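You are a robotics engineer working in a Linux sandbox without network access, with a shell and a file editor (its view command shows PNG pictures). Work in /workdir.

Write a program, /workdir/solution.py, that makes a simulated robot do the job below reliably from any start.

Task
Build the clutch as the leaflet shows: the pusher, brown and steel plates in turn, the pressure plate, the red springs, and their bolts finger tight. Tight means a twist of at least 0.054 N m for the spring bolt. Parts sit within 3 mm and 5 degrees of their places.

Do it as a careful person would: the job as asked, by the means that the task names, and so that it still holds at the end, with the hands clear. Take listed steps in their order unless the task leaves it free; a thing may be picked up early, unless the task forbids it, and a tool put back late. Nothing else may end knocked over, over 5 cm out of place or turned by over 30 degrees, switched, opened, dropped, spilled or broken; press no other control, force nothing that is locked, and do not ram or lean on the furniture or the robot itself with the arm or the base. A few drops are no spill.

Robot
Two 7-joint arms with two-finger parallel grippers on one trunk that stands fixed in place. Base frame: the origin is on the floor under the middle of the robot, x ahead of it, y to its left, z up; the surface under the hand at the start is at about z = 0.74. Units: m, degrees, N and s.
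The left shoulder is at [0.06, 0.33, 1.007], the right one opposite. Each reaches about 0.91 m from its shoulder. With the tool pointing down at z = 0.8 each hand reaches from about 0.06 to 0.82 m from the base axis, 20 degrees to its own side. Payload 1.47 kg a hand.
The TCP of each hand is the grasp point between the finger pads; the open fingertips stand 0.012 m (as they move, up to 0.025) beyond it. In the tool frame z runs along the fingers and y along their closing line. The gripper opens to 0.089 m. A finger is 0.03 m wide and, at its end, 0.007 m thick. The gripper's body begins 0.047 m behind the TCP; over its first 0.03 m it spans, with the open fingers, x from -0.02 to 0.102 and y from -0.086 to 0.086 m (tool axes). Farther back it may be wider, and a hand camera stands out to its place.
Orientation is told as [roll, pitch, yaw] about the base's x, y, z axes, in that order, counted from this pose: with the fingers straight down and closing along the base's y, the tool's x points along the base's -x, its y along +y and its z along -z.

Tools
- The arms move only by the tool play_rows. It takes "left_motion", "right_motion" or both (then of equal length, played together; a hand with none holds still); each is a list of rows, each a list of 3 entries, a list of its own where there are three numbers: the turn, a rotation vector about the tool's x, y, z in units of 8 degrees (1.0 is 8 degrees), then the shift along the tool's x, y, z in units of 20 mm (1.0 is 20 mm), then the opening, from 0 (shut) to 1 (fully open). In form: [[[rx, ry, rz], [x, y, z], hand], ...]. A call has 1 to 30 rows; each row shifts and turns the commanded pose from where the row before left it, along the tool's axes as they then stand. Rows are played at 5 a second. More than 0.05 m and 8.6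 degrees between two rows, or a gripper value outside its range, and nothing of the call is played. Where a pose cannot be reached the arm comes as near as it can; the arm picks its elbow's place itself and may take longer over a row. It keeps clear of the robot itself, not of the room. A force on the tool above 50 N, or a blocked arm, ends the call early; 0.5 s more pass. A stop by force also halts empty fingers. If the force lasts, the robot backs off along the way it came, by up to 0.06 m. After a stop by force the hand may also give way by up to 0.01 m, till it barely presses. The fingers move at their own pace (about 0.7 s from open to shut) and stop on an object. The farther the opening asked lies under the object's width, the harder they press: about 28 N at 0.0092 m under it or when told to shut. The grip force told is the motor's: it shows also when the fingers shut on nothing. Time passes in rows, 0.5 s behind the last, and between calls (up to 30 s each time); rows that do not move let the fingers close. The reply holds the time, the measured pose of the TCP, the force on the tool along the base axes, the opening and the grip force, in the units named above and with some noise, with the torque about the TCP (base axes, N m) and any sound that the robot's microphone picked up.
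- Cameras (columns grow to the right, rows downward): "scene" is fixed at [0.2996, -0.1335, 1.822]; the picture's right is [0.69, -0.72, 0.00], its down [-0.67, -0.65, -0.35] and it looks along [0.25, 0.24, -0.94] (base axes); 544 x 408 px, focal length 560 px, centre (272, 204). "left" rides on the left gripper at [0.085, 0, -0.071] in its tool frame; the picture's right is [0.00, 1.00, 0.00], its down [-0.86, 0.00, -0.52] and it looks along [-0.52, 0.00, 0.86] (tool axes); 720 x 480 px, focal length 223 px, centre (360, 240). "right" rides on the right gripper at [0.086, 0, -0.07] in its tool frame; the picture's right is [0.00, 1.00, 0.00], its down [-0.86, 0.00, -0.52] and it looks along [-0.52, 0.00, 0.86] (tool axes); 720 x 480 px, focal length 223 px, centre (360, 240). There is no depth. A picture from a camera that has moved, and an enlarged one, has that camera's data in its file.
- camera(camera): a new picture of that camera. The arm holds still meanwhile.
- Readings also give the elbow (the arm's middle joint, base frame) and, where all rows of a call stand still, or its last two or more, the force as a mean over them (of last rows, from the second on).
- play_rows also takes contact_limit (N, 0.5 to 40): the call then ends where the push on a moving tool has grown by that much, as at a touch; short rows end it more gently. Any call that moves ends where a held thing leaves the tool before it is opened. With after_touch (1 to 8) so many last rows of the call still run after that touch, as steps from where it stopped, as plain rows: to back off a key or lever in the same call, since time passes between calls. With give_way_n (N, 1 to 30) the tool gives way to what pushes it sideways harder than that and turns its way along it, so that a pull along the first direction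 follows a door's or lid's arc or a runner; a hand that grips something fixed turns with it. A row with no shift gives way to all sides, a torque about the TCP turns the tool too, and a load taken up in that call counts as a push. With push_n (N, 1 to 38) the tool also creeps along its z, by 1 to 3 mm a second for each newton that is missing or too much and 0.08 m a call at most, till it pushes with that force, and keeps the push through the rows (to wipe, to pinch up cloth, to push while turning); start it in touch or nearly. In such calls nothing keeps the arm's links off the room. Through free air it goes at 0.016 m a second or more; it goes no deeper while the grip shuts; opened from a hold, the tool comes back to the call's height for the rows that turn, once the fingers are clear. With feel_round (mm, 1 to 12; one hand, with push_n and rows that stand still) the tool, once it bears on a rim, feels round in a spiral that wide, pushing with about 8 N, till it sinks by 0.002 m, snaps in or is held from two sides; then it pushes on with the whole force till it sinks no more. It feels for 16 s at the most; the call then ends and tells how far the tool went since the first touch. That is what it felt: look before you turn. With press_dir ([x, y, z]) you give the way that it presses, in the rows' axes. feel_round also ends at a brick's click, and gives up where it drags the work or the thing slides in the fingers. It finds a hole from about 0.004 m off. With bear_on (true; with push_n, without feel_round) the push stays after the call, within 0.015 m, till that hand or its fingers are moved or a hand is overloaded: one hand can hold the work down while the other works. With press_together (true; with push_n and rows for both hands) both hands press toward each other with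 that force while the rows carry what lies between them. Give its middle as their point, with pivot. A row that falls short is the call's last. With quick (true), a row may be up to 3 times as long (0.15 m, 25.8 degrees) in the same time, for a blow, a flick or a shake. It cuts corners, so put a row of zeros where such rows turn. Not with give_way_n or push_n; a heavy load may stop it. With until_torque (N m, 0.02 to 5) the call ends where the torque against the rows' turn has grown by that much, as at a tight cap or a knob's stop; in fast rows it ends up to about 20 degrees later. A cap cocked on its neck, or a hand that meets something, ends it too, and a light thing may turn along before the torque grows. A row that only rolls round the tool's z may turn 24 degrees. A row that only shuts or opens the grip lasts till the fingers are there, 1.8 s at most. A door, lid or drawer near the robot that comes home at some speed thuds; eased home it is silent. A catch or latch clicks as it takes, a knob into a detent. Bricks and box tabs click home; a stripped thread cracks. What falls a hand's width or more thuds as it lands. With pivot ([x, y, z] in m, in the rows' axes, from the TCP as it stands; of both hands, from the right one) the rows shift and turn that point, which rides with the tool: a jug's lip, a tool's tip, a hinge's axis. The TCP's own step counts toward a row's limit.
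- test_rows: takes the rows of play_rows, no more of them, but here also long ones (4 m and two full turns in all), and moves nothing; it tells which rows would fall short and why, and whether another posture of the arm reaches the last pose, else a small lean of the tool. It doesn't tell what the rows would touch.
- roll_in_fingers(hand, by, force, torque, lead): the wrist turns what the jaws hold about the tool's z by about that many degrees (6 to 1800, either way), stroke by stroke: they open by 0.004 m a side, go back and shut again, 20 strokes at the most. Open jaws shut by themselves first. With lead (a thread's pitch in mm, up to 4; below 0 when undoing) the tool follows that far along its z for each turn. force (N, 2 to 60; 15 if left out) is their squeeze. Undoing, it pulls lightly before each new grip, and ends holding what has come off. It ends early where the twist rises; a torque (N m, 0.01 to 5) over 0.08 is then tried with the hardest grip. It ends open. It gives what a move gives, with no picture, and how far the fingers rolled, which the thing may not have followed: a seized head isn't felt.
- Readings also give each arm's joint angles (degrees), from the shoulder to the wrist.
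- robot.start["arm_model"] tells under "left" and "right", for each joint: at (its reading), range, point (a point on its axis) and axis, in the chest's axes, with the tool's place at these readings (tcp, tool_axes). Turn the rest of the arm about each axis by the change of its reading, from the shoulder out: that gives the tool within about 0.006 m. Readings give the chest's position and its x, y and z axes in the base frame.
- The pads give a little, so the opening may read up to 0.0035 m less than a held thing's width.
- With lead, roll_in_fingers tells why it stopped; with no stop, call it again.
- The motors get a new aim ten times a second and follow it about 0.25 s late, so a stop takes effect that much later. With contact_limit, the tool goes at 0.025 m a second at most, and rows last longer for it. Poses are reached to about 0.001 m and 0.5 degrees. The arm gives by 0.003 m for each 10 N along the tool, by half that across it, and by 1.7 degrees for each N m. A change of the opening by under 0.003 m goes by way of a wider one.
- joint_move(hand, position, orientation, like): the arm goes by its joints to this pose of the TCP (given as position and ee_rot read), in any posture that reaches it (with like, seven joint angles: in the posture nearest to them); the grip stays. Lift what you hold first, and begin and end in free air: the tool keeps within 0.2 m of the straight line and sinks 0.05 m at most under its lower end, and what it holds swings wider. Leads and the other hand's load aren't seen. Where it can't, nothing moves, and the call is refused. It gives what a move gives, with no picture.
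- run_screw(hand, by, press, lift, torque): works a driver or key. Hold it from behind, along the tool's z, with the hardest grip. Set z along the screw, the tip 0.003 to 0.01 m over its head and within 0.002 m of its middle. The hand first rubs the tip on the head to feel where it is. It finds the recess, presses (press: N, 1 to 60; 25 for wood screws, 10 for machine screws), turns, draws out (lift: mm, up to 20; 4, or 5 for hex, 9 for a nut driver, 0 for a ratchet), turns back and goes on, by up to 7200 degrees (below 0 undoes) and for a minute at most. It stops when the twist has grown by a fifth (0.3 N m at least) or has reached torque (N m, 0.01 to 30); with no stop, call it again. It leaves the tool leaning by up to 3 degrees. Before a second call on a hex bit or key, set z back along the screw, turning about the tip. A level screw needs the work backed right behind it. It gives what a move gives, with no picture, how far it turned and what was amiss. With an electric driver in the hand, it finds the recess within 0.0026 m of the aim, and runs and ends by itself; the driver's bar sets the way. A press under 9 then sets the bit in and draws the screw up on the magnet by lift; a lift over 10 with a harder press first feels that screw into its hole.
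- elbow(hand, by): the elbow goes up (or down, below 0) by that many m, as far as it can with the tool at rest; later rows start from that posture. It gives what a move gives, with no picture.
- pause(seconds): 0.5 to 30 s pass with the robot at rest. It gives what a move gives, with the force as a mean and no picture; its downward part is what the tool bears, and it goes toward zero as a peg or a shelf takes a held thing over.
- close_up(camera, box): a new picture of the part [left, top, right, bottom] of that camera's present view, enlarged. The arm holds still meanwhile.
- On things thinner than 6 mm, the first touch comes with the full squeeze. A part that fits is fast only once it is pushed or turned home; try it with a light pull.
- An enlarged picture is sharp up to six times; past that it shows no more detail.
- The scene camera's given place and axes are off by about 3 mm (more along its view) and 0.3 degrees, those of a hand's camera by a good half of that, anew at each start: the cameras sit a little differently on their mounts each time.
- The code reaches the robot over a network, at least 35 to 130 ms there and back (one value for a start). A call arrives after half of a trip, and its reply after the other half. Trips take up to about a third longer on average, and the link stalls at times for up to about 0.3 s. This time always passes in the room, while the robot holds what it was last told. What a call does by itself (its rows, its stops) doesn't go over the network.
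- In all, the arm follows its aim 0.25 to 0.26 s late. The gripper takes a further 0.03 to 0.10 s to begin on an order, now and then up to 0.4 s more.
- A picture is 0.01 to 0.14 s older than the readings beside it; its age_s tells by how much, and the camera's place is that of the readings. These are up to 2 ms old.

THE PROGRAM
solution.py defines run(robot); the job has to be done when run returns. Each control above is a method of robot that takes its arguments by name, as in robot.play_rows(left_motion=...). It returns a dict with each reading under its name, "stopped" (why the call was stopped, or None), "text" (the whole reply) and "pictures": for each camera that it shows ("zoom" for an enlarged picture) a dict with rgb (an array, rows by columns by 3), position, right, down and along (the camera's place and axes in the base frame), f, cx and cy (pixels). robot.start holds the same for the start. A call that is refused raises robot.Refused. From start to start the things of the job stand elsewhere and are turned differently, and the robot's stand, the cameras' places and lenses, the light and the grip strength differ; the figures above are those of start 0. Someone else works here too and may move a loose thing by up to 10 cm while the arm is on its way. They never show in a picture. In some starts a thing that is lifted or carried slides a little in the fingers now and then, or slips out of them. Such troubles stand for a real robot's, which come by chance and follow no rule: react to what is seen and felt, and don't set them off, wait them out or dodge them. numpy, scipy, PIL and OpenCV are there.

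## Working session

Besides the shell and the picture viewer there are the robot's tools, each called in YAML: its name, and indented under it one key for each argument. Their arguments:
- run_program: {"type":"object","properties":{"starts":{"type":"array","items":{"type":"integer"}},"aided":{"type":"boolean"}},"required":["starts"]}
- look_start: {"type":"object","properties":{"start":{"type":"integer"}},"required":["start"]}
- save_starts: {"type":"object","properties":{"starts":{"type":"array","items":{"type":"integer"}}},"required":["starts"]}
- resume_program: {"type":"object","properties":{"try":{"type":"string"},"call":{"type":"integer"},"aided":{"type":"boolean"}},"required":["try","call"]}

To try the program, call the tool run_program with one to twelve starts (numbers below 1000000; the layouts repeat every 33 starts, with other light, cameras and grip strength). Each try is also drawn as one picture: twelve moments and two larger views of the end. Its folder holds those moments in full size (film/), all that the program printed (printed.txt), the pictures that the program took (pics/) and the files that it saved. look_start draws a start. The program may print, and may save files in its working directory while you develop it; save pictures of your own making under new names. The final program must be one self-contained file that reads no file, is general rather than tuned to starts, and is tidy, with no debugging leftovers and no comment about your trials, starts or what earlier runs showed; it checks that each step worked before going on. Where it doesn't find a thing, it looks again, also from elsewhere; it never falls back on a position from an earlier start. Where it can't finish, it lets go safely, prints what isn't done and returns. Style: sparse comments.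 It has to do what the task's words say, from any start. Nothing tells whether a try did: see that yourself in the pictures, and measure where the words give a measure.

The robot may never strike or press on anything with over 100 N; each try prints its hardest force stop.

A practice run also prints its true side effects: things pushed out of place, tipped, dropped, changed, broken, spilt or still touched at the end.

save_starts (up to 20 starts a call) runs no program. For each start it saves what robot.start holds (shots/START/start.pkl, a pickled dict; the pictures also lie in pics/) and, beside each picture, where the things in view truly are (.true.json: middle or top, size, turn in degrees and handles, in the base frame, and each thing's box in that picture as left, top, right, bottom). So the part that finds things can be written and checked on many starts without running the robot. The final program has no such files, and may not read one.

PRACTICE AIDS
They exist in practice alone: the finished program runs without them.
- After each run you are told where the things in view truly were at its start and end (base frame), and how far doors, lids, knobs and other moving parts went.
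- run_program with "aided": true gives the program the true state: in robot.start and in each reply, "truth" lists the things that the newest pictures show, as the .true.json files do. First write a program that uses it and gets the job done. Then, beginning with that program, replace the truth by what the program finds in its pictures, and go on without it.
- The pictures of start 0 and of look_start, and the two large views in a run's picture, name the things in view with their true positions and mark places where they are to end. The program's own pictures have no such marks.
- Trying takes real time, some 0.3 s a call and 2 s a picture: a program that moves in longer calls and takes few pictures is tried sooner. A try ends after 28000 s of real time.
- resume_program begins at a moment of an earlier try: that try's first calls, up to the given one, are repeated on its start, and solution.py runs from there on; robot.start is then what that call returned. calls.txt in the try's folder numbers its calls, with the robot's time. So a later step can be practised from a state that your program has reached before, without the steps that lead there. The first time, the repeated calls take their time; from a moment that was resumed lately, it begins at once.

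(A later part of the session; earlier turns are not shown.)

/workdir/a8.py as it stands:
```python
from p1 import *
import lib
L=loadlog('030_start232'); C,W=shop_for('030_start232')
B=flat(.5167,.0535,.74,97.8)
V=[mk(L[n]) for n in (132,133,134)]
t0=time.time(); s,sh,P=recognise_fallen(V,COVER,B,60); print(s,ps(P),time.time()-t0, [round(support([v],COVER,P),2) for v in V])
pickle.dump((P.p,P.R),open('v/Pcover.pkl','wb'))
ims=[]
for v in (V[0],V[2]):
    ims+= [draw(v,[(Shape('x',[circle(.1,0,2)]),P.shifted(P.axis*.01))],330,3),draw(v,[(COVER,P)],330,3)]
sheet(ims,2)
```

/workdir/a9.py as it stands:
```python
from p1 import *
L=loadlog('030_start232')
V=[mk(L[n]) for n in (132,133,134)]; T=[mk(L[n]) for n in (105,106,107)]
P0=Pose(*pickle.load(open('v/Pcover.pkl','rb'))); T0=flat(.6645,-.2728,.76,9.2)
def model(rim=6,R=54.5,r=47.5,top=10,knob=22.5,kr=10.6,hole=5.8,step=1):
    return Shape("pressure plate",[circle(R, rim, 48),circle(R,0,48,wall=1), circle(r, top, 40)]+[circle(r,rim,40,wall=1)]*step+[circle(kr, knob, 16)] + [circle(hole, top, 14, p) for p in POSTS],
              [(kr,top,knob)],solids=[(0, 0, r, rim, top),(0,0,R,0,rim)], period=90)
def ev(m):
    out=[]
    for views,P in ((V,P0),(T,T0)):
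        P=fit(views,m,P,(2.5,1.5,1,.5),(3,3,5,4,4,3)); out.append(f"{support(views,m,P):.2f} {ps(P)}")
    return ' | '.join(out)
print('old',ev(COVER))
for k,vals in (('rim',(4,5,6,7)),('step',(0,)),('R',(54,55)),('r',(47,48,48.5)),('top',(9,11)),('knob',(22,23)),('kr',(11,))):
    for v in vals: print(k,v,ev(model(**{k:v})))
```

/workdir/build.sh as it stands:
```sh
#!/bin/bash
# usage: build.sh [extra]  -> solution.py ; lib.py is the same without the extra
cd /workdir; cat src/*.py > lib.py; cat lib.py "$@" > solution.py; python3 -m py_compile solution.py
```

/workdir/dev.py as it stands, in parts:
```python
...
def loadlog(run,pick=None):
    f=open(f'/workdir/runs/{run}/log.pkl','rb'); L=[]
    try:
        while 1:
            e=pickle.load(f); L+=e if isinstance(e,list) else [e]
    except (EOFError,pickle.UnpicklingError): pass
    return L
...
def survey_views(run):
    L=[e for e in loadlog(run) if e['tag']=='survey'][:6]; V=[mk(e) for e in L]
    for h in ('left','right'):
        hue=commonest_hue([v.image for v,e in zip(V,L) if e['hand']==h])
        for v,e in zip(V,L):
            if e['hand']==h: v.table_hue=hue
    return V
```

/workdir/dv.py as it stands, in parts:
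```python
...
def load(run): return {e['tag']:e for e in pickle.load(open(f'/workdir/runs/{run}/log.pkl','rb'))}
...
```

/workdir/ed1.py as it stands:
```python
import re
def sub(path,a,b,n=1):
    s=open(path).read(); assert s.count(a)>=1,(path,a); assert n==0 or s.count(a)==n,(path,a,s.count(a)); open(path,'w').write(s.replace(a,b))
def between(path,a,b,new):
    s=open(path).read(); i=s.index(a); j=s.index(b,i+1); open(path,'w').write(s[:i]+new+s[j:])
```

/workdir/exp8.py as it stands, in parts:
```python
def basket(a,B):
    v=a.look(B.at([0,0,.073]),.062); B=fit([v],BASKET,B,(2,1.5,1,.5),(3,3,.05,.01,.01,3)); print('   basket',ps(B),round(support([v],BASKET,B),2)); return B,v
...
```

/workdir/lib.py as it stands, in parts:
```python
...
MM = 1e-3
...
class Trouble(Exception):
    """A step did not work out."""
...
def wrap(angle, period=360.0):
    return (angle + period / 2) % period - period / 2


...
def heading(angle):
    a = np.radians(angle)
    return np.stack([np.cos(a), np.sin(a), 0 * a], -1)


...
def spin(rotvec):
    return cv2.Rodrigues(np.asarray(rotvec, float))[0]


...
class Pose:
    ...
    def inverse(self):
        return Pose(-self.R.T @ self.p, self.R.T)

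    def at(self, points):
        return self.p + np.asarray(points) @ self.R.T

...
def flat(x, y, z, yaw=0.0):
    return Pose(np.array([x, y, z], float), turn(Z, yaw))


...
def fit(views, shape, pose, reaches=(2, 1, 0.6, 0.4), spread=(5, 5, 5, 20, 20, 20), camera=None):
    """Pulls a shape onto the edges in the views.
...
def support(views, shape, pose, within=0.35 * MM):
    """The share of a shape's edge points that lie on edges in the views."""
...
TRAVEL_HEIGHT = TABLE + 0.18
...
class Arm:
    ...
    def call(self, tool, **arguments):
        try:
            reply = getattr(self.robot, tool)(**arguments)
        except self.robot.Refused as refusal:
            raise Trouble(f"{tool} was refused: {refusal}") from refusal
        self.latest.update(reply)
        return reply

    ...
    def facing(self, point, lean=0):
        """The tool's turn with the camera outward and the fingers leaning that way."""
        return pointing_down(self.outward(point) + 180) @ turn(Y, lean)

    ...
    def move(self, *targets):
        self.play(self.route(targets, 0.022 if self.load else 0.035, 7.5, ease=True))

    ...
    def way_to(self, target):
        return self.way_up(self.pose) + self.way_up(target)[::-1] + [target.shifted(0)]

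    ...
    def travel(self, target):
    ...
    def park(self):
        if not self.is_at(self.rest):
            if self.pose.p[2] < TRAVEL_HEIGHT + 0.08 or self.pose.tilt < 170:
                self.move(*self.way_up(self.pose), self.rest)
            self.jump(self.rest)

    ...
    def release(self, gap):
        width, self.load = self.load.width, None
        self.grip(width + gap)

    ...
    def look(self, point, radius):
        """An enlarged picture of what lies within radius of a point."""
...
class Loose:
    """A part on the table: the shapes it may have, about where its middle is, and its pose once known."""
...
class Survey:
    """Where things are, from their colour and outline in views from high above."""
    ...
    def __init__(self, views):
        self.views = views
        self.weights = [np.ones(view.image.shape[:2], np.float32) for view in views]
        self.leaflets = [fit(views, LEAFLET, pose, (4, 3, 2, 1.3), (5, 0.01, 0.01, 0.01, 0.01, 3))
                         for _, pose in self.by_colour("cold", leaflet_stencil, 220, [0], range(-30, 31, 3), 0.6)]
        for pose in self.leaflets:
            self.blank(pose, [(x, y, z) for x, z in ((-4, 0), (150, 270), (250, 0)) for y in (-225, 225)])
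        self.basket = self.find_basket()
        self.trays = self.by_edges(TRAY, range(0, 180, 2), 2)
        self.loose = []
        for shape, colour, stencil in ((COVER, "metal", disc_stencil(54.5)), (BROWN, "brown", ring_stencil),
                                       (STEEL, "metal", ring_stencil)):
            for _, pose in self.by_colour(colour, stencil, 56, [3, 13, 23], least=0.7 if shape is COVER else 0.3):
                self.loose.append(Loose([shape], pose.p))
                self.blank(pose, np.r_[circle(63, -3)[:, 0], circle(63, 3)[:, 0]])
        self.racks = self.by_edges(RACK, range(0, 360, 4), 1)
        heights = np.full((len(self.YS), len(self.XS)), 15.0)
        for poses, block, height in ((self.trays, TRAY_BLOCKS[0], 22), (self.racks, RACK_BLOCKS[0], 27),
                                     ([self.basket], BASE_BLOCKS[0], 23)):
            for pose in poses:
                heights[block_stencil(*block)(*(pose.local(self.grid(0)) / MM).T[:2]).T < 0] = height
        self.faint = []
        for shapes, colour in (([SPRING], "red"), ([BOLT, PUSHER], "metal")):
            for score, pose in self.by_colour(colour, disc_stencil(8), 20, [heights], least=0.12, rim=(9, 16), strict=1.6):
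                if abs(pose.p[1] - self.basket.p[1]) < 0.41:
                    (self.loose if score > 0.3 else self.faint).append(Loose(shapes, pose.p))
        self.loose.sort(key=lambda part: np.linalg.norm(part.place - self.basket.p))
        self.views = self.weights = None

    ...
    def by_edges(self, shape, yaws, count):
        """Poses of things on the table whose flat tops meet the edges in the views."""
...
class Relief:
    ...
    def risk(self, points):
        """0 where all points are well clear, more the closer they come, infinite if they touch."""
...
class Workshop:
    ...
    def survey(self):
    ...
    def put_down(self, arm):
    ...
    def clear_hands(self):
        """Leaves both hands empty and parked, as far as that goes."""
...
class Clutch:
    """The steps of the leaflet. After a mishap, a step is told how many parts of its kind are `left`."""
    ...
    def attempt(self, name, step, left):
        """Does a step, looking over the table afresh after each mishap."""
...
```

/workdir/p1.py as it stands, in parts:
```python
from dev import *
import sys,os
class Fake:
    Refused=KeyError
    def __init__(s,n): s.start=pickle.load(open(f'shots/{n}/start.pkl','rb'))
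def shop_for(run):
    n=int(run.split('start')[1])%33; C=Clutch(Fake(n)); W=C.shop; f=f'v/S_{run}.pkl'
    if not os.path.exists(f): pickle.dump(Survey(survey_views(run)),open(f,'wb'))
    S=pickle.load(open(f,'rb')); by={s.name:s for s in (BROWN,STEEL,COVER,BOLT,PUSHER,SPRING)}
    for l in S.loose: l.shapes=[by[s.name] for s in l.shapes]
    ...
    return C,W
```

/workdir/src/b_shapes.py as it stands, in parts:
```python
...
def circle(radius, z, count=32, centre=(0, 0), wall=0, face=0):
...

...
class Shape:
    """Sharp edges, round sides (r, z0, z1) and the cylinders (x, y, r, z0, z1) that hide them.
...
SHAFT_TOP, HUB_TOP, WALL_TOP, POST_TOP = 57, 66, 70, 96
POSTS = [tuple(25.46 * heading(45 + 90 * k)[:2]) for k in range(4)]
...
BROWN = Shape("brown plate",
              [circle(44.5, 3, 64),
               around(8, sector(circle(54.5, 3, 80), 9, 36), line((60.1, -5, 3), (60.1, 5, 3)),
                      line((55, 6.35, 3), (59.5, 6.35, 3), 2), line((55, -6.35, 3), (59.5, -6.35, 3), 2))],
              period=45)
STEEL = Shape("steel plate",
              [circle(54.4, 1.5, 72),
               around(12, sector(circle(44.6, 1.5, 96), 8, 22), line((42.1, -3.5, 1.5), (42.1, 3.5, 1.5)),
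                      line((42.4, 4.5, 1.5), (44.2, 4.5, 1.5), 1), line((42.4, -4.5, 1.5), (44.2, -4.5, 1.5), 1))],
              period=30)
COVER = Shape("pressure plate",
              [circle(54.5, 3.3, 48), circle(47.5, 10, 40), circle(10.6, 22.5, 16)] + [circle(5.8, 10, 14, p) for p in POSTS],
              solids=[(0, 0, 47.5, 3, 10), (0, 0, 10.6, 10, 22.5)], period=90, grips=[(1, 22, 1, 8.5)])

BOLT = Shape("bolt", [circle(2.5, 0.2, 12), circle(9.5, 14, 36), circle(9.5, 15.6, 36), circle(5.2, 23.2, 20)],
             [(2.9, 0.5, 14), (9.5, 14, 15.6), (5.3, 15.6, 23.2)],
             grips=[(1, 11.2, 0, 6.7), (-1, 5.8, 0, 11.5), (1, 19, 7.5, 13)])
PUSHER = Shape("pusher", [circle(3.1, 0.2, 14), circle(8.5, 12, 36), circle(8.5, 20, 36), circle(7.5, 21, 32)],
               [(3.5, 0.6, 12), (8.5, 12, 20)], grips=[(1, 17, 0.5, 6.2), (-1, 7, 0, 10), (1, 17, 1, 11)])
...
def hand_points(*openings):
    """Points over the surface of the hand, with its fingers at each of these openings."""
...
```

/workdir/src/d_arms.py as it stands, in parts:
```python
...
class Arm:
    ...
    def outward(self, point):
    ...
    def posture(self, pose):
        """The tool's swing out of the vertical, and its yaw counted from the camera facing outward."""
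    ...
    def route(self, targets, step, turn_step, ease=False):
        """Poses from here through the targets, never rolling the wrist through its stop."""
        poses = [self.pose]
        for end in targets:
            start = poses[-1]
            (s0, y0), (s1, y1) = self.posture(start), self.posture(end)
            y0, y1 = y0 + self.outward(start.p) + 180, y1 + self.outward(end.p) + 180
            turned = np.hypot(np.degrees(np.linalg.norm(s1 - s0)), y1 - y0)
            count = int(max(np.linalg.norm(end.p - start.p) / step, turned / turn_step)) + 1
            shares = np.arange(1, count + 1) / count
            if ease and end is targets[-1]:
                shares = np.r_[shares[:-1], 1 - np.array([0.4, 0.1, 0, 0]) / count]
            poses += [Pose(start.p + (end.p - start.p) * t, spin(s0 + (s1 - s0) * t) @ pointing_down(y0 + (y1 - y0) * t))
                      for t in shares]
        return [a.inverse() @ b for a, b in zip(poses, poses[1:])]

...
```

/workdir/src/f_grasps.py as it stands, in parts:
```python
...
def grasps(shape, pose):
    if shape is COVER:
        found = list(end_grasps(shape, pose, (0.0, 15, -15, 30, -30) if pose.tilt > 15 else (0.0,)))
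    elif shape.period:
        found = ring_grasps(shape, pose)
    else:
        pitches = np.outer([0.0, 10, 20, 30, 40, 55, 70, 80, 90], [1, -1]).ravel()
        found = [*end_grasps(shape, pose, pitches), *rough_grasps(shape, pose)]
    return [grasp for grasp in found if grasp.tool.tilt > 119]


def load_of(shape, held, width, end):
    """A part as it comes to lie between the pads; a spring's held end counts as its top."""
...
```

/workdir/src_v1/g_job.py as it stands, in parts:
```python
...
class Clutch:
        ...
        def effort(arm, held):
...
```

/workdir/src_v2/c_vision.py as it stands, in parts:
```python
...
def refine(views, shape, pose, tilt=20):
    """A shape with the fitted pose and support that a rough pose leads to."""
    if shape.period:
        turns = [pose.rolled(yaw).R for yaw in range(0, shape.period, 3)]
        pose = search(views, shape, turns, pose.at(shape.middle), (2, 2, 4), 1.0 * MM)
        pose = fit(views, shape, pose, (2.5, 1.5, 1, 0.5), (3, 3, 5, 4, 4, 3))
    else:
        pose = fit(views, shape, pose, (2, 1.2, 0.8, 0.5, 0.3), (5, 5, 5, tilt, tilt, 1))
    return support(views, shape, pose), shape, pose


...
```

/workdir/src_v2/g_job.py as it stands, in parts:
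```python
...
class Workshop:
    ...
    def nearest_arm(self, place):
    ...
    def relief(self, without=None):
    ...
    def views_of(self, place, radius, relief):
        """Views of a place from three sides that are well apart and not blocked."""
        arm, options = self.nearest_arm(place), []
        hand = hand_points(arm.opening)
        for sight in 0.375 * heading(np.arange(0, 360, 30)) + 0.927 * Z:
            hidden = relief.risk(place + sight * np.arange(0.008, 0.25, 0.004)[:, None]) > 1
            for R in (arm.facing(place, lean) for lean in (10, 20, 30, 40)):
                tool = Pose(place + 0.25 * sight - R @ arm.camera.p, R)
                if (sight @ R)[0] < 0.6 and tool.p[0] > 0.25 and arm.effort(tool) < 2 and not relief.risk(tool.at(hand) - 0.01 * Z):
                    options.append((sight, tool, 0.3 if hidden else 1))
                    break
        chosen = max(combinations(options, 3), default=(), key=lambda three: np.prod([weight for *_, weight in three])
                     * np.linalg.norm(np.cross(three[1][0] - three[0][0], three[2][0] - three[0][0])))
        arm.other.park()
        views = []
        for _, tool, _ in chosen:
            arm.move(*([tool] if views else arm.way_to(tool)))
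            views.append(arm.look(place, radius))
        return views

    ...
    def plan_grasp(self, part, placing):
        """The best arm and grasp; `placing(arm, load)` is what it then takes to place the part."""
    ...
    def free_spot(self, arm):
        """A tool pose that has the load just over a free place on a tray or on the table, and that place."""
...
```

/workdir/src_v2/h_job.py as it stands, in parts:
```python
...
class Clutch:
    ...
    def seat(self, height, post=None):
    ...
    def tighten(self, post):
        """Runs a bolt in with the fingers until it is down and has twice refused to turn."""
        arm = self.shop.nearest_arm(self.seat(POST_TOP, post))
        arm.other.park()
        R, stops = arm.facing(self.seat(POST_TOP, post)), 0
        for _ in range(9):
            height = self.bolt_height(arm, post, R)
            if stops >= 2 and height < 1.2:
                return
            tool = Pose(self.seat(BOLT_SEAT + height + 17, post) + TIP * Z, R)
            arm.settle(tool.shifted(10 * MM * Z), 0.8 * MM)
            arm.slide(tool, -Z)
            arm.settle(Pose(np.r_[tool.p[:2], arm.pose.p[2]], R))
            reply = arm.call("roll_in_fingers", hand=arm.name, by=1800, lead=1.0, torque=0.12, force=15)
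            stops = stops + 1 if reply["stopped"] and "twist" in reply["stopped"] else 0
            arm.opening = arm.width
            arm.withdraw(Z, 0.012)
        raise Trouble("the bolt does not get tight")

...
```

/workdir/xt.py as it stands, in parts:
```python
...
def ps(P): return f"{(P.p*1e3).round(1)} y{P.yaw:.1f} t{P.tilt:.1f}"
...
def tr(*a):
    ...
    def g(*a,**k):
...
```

```bash
cd /workdir && cat >> a9.py <<'E'
print()
P0=fit(V,model(rim=4),P0,(2.5,1.5,1,.5),(3,3,5,4,4,3))
L2=loadlog('030_start235'); S=[mk(L2[102])]; S0=flat(.5279,.0598,.8,90)
Ln=[mk(loadlog('030_start232')[116])]; N0=flat(.5168,.0533,.8,97.8)
def ev(m):
    out=[]
    for views,P in ((V,P0),(T,T0),(S,S0),(Ln,N0)):
        P=fit(views,m,P,(1.5,1,.5),(3,3,5,4,4,3) if len(views)>1 else (1,1,3,1,1,2)); out.append(f"{support(views,m,P):.2f} z{P.p[2]*1e3:.1f} t{P.tilt:.1f}")
    return ' | '.join(out)
print('old',ev(COVER))
for k,vals in (('rim',(3,3.5,4,4.5,5,6)),('step',(0,)),('R',(54,55)),('r',(47,48)),('top',(9.5,10.5)),('knob',(22,23)),('kr',(11,))):
    for v in vals: print(k,v,ev(model(**{'rim':4,k:v})))
E
sed -i 's/^print(.old.,ev(COVER))$/pass/;t;' a9.py; python3 a9.py | tail -16
```

```text
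rim 3 0.53 z785.7 t59.3 | 0.59 z760.0 t0.1 | 0.54 z800.2 t0.7 | 0.36 z798.3 t0.4
rim 3.5 0.59 z785.9 t59.4 | 0.58 z759.9 t0.1 | 0.55 z800.2 t0.5 | 0.36 z797.9 t0.4
rim 4 0.63 z785.6 t59.2 | 0.57 z759.8 t0.2 | 0.56 z800.1 t0.5 | 0.36 z797.4 t0.3
rim 4.5 0.58 z785.4 t59.1 | 0.55 z759.8 t0.1 | 0.56 z800.0 t0.3 | 0.37 z796.9 t0.3
rim 5 0.53 z785.6 t59.2 | 0.53 z759.9 t0.2 | 0.53 z799.9 t0.4 | 0.36 z796.4 t0.3
rim 6 0.54 z785.5 t59.3 | 0.50 z759.9 t0.4 | 0.48 z799.9 t0.4 | 0.28 z802.7 t0.6
step 0 0.65 z785.7 t59.2 | 0.60 z759.9 t0.2 | 0.56 z800.1 t0.5 | 0.36 z797.4 t0.3
R 54 0.60 z785.9 t59.2 | 0.53 z759.9 t0.0 | 0.50 z800.1 t1.3 | 0.36 z799.3 t0.5
R 55 0.60 z785.3 t59.3 | 0.46 z759.9 t0.3 | 0.48 z799.9 t0.4 | 0.29 z802.8 t0.7
r 47 0.61 z785.8 t59.0 | 0.51 z760.1 t0.2 | 0.47 z802.0 t0.3 | 0.36 z797.3 t0.3
r 48 0.60 z785.5 t59.4 | 0.53 z759.8 t0.7 | 0.46 z798.2 t1.3 | 0.36 z797.4 t0.3
top 9.5 0.62 z785.7 t58.9 | 0.55 z760.2 t0.1 | 0.56 z800.5 t0.3 | 0.35 z797.4 t0.3
top 10.5 0.55 z785.7 t59.5 | 0.58 z759.5 t0.2 | 0.55 z799.7 t0.5 | 0.36 z797.4 t0.4
knob 22 0.62 z785.6 t59.2 | 0.57 z759.9 t0.2 | 0.56 z800.1 t0.4 | 0.36 z797.4 t0.3
knob 23 0.65 z785.6 t59.2 | 0.57 z759.8 t0.2 | 0.56 z800.1 t0.3 | 0.36 z797.4 t0.3
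kr 11 0.65 z785.7 t59.2 | 0.56 z759.8 t0.4 | 0.56 z800.1 t0.1 | 0.35 z797.4 t0.4
```

```bash
cd /workdir && cat > e.py <<'E'
from ed1 import *
between('src/b_shapes.py','COVER = Shape(','BOLT = Shape(','''COVER = Shape("pressure plate",
              [circle(54.5, 0, 48, wall=1), circle(54.5, 4, 48), circle(47.5, 10, 40), circle(10.8, 22.7, 16)]
              + [circle(5.8, 10, 14, p) for p in POSTS],
              [(10.8, 10, 22.7)], [(0, 0, 54.5, 0, 4), (0, 0, 47.5, 4, 10)], period=90, grips=[(1, 22, 1, 8.7)])

''')
sub('src/c_vision.py','''        pose = fit(views, shape, pose, (2.5, 1.5, 1, 0.5), (3, 3, 5, 4, 4, 3))
''','''        leans = np.radians([(0, 0, 0), (4, 0, 0), (-4, 0, 0), (0, 4, 0), (0, -4, 0)])
        pose = max((fit(views, shape, Pose(pose.p, pose.R @ spin(lean)), (2.5, 1.5, 1, 0.5), (3, 3, 5, 4, 4, 3))
                    for lean in leans), key=partial(support, views, shape))
''')
sub('src/f_grasps.py','(0.0, 15, -15, 30, -30) if pose.tilt > 15','np.arange(-60.0, 61, 15) if pose.tilt > 15')
sub('src/g_job.py','''                if (sight @ R)[0] < 0.6 and tool.p[0] > 0.25 and''','''                in_frame = 4 * radius - 0.3 < (sight @ R)[0] < 0.6
                if in_frame and tool.p[0] > 0.25 and''')
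sub('src/h_job.py','height < 1.2:','height < 2:')
between('src/d_arms.py','        poses = [self.pose]\n','            turned = np.hypot','''        poses, yaw = [self.pose], self.side * self.latest[f"{self.name}_joint angles"][6]
        for end in targets:
            start = poses[-1]
            (s0, y0), (s1, y1) = self.posture(start), self.posture(end)
            y0 = yaw + wrap(y0 - yaw)
            yaw = y0 + wrap(y1 - y0) if abs(wrap(y1 - y0)) < 20 else y1
            y0, y1 = y0 + self.outward(start.p) + 180, yaw + self.outward(end.p) + 180
''')
E
python3 e.py && ./build.sh xt.py && python3 a8.py && cat > a10.py <<'E'
from p1 import *
# j7 against the posture's yaw in earlier traces is only a rough relation: check the views and the cover grasp
C,W=shop_for('030_start232'); W.basket=flat(.5167,.0535,.74,97.8); W.stack=60
W.table.loose=[l for l in W.table.loose if not l.shapes[0].period]
P=Pose(*pickle.load(open('v/Pcover.pkl','rb'))); part=Loose([COVER],P.at(COVER.middle),P)
pl=W.plan_grasp(part,partial(C.placing,C.seat(POST_TOP))); arm,g=pl; print(arm.name,ps(g.tool),g.end,g.cost)
arm.load=load_of(COVER,g.tool.inverse()@P,g.width,g.end); print(ps(arm.load.pose)); t,s=W.free_spot(arm); print(ps(t),s,ps(t@arm.load.pose))
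for a in W.arms:
    a.move=lambda *t:None; a.look=(lambda a:lambda p,r:None)(a); a.way_to=lambda t:[t]
for place,r in (((.78,.03,.75),.03),((.78,-.2,.75),.03),((.33,.05,.75),.03),((.33,-.33,.75),.03),((.7,.35,.76),.075),((.36,-.3,.76),.075),((.36,.3,.76),.075),((.5167,.0535,.815),.135),((.44,0,.815),.135)):
    T=[]; arm=W.nearest_arm(np.array(place)); arm.load=None; arm.move=lambda t:T.append(t)
    W.views_of(np.array(place),r,W.relief()); print(place,r,[((t.at(arm.camera.p)-place)*1e3).round()[:2].tolist()+[round(180-t.tilt)] for t in T])
E
python3 a10.py
```

```text
0.6654844329944541 [527.3 -11.6 785.7] yaw 83.0 tilt 59.2 97.715176820755 [0.64, 0.62, 0.7]
right [528.6 -45.2 805.8] yaw 25.6 tilt 120.8 1 0.0
[ 0.   0.  39.2] yaw -45.0 tilt 180.0
[ 524.  -128.7  800.7] yaw 23.4 tilt 180.0 [ 0.52403836 -0.12874606  0.75997253] [ 524.  -128.7  761.5] yaw 68.4 tilt 0.0
(0.78, 0.03, 0.75) 0.03 [[47.0, 81.0, 10], [-81.0, 47.0, 20], [0.0, -94.0, 20]]
(0.78, -0.2, 0.75) 0.03 [[47.0, 81.0, 10], [-94.0, 0.0, 20], [47.0, -81.0, 10]]
(0.33, 0.05, 0.75) 0.03 [[81.0, 47.0, 10], [0.0, -94.0, 10], [81.0, -47.0, 10]]
(0.33, -0.33, 0.75) 0.03 []
(0.7, 0.35, 0.76) 0.075 [[94.0, 0.0, 10], [-47.0, 81.0, 20], [-47.0, -81.0, 20]]
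(0.36, -0.3, 0.76) 0.075 []
(0.36, 0.3, 0.76) 0.075 []
(0.5167, 0.0535, 0.815) 0.135 [[0.0, 94.0, 30], [-81.0, -47.0, 30], [81.0, -47.0, 10]]
(0.44, 0, 0.815) 0.135 [[81.0, 47.0, 10], [-81.0, 47.0, 30], [-0.0, -94.0, 30]]
```

```bash
cd /workdir && cat > e.py <<'E'
from ed1 import *
between('src/g_job.py','    def views_of','    def examine','''    def viewpoints(self, arm, place, radius, relief):
        """Tool poses that show a place from three sides that are well apart and not blocked."""
        hand, options = hand_points(arm.opening), []
        for sight in 0.375 * heading(np.arange(0, 360, 30)) + 0.927 * Z:
            hidden = relief.risk(place + sight * np.arange(0.008, 0.25, 0.004)[:, None]) > 1
            for R in (arm.facing(place, lean) for lean in (10, 20, 30, 40, 0)):
                tool = Pose(place + 0.25 * sight - R @ arm.camera.p, R)
                in_frame = 4 * radius - 0.3 < (sight @ R)[0] < 0.6
                if in_frame and tool.p[0] > 0.25 and arm.effort(tool) < 2 and not relief.risk(tool.at(hand) - 0.01 * Z):
                    options.append((sight, tool, 0.3 if hidden else 1))
                    break
        chosen = max(combinations(options, 3), default=(), key=lambda three: np.prod([weight for *_, weight in three])
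                     * np.linalg.norm(np.cross(three[1][0] - three[0][0], three[2][0] - three[0][0])))
        return [tool for _, tool, _ in chosen] if len(options) > 3 else []

    def views_of(self, place, radius, relief):
        nearest, views = self.nearest_arm(place), []
        for arm in (nearest, nearest.other):
            for tool in () if views else self.viewpoints(arm, place, radius, relief):
                arm.other.park()
                arm.move(*([tool] if views else arm.way_to(tool)))
                views.append(arm.look(place, radius))
        return views

''')
E
python3 e.py && ./build.sh xt.py && cat > a11.py <<'E'
from p1 import *
import json
C,W=shop_for('030_start232'); rel=W.relief()
for r in (.03,.075):
  print(r)
  for x in np.arange(.82,.29,-.04):
    row=''
    for y in np.arange(.5,-.46,-.04):
        p=np.array([x,y,.755]); a=W.nearest_arm(p); row+= 'n' if W.viewpoints(a,p,r,rel) else 'o' if W.viewpoints(a.other,p,r,rel) else '.'
    print(f'{x:.2f}',row)
P=np.array([t['centre'] for n in range(33) for t in json.load(open(f'shots/{n}/pics/000_scene.true.json'))['things'] if 'plate' in t['name']]); print(P.min(0),P.max(0))
P=np.array([t['centre'] for n in range(33) for t in json.load(open(f'shots/{n}/pics/000_scene.true.json'))['things'] if 'plate' not in t['name']]); print(P.min(0),P.max(0))
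E
python3 a11.py
```

```text
0.03
0.82 nnnnnnnnnnnnnnnnnnnnnnnn
0.78 nnnnnnnnnnnnnnnnnnnnnnnn
0.74 nnnnnnnnnnnnnnnnnnnnnnnn
0.70 nnnnnnnnnnnnnnnnnnnnnnnn
0.66 nnnnnnnnnnnnnnnnnnnnnnnn
0.62 nnnnnnnnnnnnnnnnnnnnnnnn
0.58 nnnnnnnnnnnnnnnnnnnnnnnn
0.54 nnnnnnnnnnnnnnnnnnnnnnnn
0.50 nnnnnnnnnnnnnnnnnnnnnnnn
0.46 nnnnnnnnnnnnnnnnnnnnnnnn
0.42 nnnnnnnnnnnnnnnnnnnnnnnn
0.38 nnnnnnnnnnnnnnnnnnnnnnnn
0.34 nnnnnnnnnnnnnnnnnnnnnonn
0.30 n.ooooooonnnnnnnnooooooo
0.075
0.82 nnnnnnnnnnnnnnnnnnnnnnnn
0.78 nnnnnnnnnnnnnnnnnnnnnnnn
0.74 nnnnnnnnnnnnnnnnnnnnnnnn
0.70 nnnnnnnnnnnnnnnnnnnnnnnn
0.66 nnnnnnnnnnnnnnnnnnnnnnnn
0.62 nnnnnnnnnnnnnnnnnnnnnnnn
0.58 nnnnnnnnnnnnnnnnnnnnnnnn
0.54 nnnnnnnnnnnnnnnnnnnnnnnn
0.50 nnnnnnnnnnnnnnnnnnnnnnnn
0.46 nnnnnnnnnnnnnnnnnnnnnnnn
0.42 nnnnnnnnnnnnnnnnnnnnnnnn
0.38 nnnnnnnnnnnnnnnnnnnnnnnn
0.34 nnnnnnnnnnnnnnnnnnnnnonn
0.30 n.ooooooonnnnnnnnooooooo
[ 0.373 -0.377  0.761] [0.746 0.505 0.771]
[ 0.322 -0.269  0.747] [0.859 0.353 0.788]
```

```bash
cd /workdir && cat > e.py <<'E'
from ed1 import *
sub('src/e_survey.py','''        self.faint = []
''','''        rims = [pose.at(rim.middle) for rim in RIMS for pose in self.by_edges(rim, [0], 2)]
        self.faint = [Loose([shape], place) for place in rims for shape in (BROWN, STEEL, COVER)]
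''')
sub('src/b_shapes.py','''
BOLT = Shape(''','''RIMS = [Shape("rim", [circle(54.5, z, 64)]) for z in (23, 10)]

BOLT = Shape(''')
E
python3 e.py && ./build.sh xt.py && cat > a12.py <<'E'
from p1 import *
import lib
for run in ('030_start232','030_start258','030_start245'):
    V=survey_views(run); S=Survey(V)
    print(run,[(l.place*1e3).round().tolist() for l in S.faint if l.shapes[0] is COVER])
    # hide the cover and the steel from the colour search
    bc=Survey.by_colour
    def f(self,colour,stencil,size,*a,**k):
        r=bc(self,colour,stencil,size,*a,**k)
        if size==56 and colour=='metal' and stencil is not ring_stencil: print('  hidden',[ps(p) for _,p in r]); return []
        return r
    Survey.by_colour=f; S=Survey(V); Survey.by_colour=bc
    print('  ',[(l.place*1e3).round().tolist() for l in S.faint if l.shapes[0] is COVER],[(l.shapes[0].name[:2],(l.place*1e3).round().tolist()) for l in S.loose if l.shapes[0] is STEEL])
E
python3 a12.py
```

```text
030_start232 [[677.0, -280.0, 763.0], [504.0, -278.0, 763.0], [644.0, 94.0, 750.0], [648.0, 245.0, 750.0]]
  hidden ['[ 662. -270.  763.] yaw 0.0 tilt 0.0']
   [[677.0, -280.0, 763.0], [504.0, -278.0, 763.0], [644.0, 94.0, 750.0], [648.0, 245.0, 750.0]] [('st', [524.0, -128.0, 763.0]), ('st', [664.0, -130.0, 763.0]), ('st', [522.0, -268.0, 763.0]), ('st', [662.0, -270.0, 763.0])]
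030_start258 [[643.0, 284.0, 763.0], [534.0, -386.0, 763.0], [640.0, 269.0, 750.0], [673.0, 26.0, 750.0]]
  hidden ['[ 632. -274.  763.] yaw 0.0 tilt 0.0']
   [[643.0, 284.0, 763.0], [534.0, -386.0, 763.0], [640.0, 269.0, 750.0], [673.0, 26.0, 750.0]] [('st', [502.0, -126.0, 763.0]), ('st', [642.0, -134.0, 763.0]), ('st', [492.0, -266.0, 763.0]), ('st', [632.0, -274.0, 763.0])]
030_start245 [[508.0, 227.0, 763.0], [683.0, 124.0, 763.0], [682.0, 117.0, 750.0], [683.0, 1.0, 750.0]]
  hidden ['[ 692. -258.  763.] yaw 0.0 tilt 0.0']
   [[508.0, 227.0, 763.0], [683.0, 124.0, 763.0], [682.0, 117.0, 750.0], [683.0, 1.0, 750.0]] [('st', [544.0, -126.0, 763.0]), ('st', [684.0, -118.0, 763.0]), ('st', [552.0, -266.0, 763.0]), ('st', [692.0, -258.0, 763.0])]
```

```bash
cd /workdir && cat > e.py <<'E'
from ed1 import *
sub('src/e_survey.py','''        self.faint = [Loose([shape], place) for place in rims for shape in (BROWN, STEEL, COVER)]
''','''        self.faint = [Loose([COVER], part.place) for part in self.loose if STEEL in part.shapes]
        self.faint += [Loose([shape], place) for place in rims for shape in (BROWN, STEEL, COVER)]
''')
E
python3 e.py && ./build.sh xt.py && sed -i "s/ and stencil is not ring_stencil//; s/print('  hidden'/print('  hid'/" a12.py && python3 a12.py | cut -c1-200
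cat > x9.py <<'E'


# ---- dev: far bolt first, then deliberate drops
def _drop(arm,shop,dx,dy):
    t=Pose(shop.basket.at(np.array([dx,dy,0])*MM),arm.pose.R); c=arm.pose.R@arm.load.pose.p
    arm.travel(Pose(np.r_[(t.p-c)[:2],TRAVEL_HEIGHT],t.R)); name=arm.load.shape.name; arm.release(20*MM); arm.call('pause',seconds=1); raise Trouble(f'dev drop {name} {dx} {dy}')
def run(robot):
    C=Clutch(robot); shop=C.shop
    C.attempt('survey',C.prepare,0)
    seed=int(abs(shop.basket.p[0])*1e5); rng=np.random.default_rng(seed)
    def far(left):
        shop.table.loose.sort(key=lambda p:-p.place[0])
        far=[p for p in shop.table.loose if BOLT in p.shapes][0]
        if far.place[0]<.75 : return
        shop.table.loose=[p for p in shop.table.loose if p is far or BOLT not in p.shapes or p.place[0]<.74]
        keep=[p for p in shop.table.loose if p is not far and BOLT in p.shapes]
        for p in keep: p.shapes=[PUSHER]
        arm=shop.fetch(BOLT,partial(C.placing,C.seat(POST_TOP+55,0)),0)
        tr('GOT BOLT'); shop.put_down(arm); shop.survey()
    C.attempt('far bolt',far,0)
    f=shop.fetch; todo={BROWN:1,STEEL:1,COVER:2}
    def fetch(shape,*a):
        arm=f(shape,*a)
        if todo.get(shape):
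            todo[shape]-=1; r=rng.uniform(45,85) if shape is COVER and todo[shape] else rng.uniform(10,70); _drop(arm,shop,*(r*heading(rng.uniform(0,360)))[:2])
        return arm
    shop.fetch=fetch
    for shape,left in ((BROWN,4),(STEEL,3)):
        C.attempt(shape.name,partial(C.plate,shape),left)
    shop.stack=60
    C.attempt('cover',lambda left: shop.put_down(shop.fetch(COVER,partial(C.placing,C.seat(POST_TOP)),left)),1)
    shop.clear_hands()
E
./build.sh xt.py x9.py
```

```text
030_start232 [[522.0, -268.0, 763.0], [664.0, -130.0, 763.0], [524.0, -128.0, 763.0], [677.0, -280.0, 763.0], [504.0, -278.0, 763.0], [644.0, 94.0, 750.0], [648.0, 245.0, 750.0]]
  hid ['[ 662. -270.  763.] yaw 0.0 tilt 0.0']
  hid ['[ 522. -268.  763.] yaw 0.0 tilt 0.0', '[ 664. -130.  763.] yaw 0.0 tilt 0.0', '[ 524. -128.  763.] yaw 0.0 tilt 0.0', '[ 662. -270.  763.] yaw 0.0 tilt 0.0']
   [[662.0, -271.0, 763.0], [525.0, -129.0, 763.0], [662.0, -279.0, 750.0], [523.0, -271.0, 750.0]] []
030_start258 [[492.0, -266.0, 763.0], [502.0, -126.0, 763.0], [642.0, -134.0, 763.0], [643.0, 284.0, 763.0], [534.0, -386.0, 763.0], [640.0, 269.0, 750.0], [673.0, 26.0, 750.0]]
  hid ['[ 632. -274.  763.] yaw 0.0 tilt 0.0']
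  hid ['[ 492. -266.  763.] yaw 0.0 tilt 0.0', '[ 502. -126.  763.] yaw 0.0 tilt 0.0', '[ 642. -134.  763.] yaw 0.0 tilt 0.0', '[ 632. -274.  763.] yaw 0.0 tilt 0.0']
   [[632.0, -275.0, 763.0], [501.0, -126.0, 763.0], [501.0, -131.0, 750.0], [636.0, -277.0, 750.0]] []
030_start245 [[684.0, -118.0, 763.0], [552.0, -266.0, 763.0], [544.0, -126.0, 763.0], [508.0, 227.0, 763.0], [683.0, 124.0, 763.0], [682.0, 117.0, 750.0], [683.0, 1.0, 750.0]]
  hid ['[ 692. -258.  763.] yaw 0.0 tilt 0.0']
  hid ['[ 684. -118.  763.] yaw 0.0 tilt 0.0', '[ 552. -266.  763.] yaw 0.0 tilt 0.0', '[ 544. -126.  763.] yaw 0.0 tilt 0.0', '[ 692. -258.  763.] yaw 0.0 tilt 0.0']
   [[544.0, -126.0, 763.0], [692.0, -258.0, 763.0], [694.0, -267.0, 750.0], [547.0, -130.0, 750.0]] []
```

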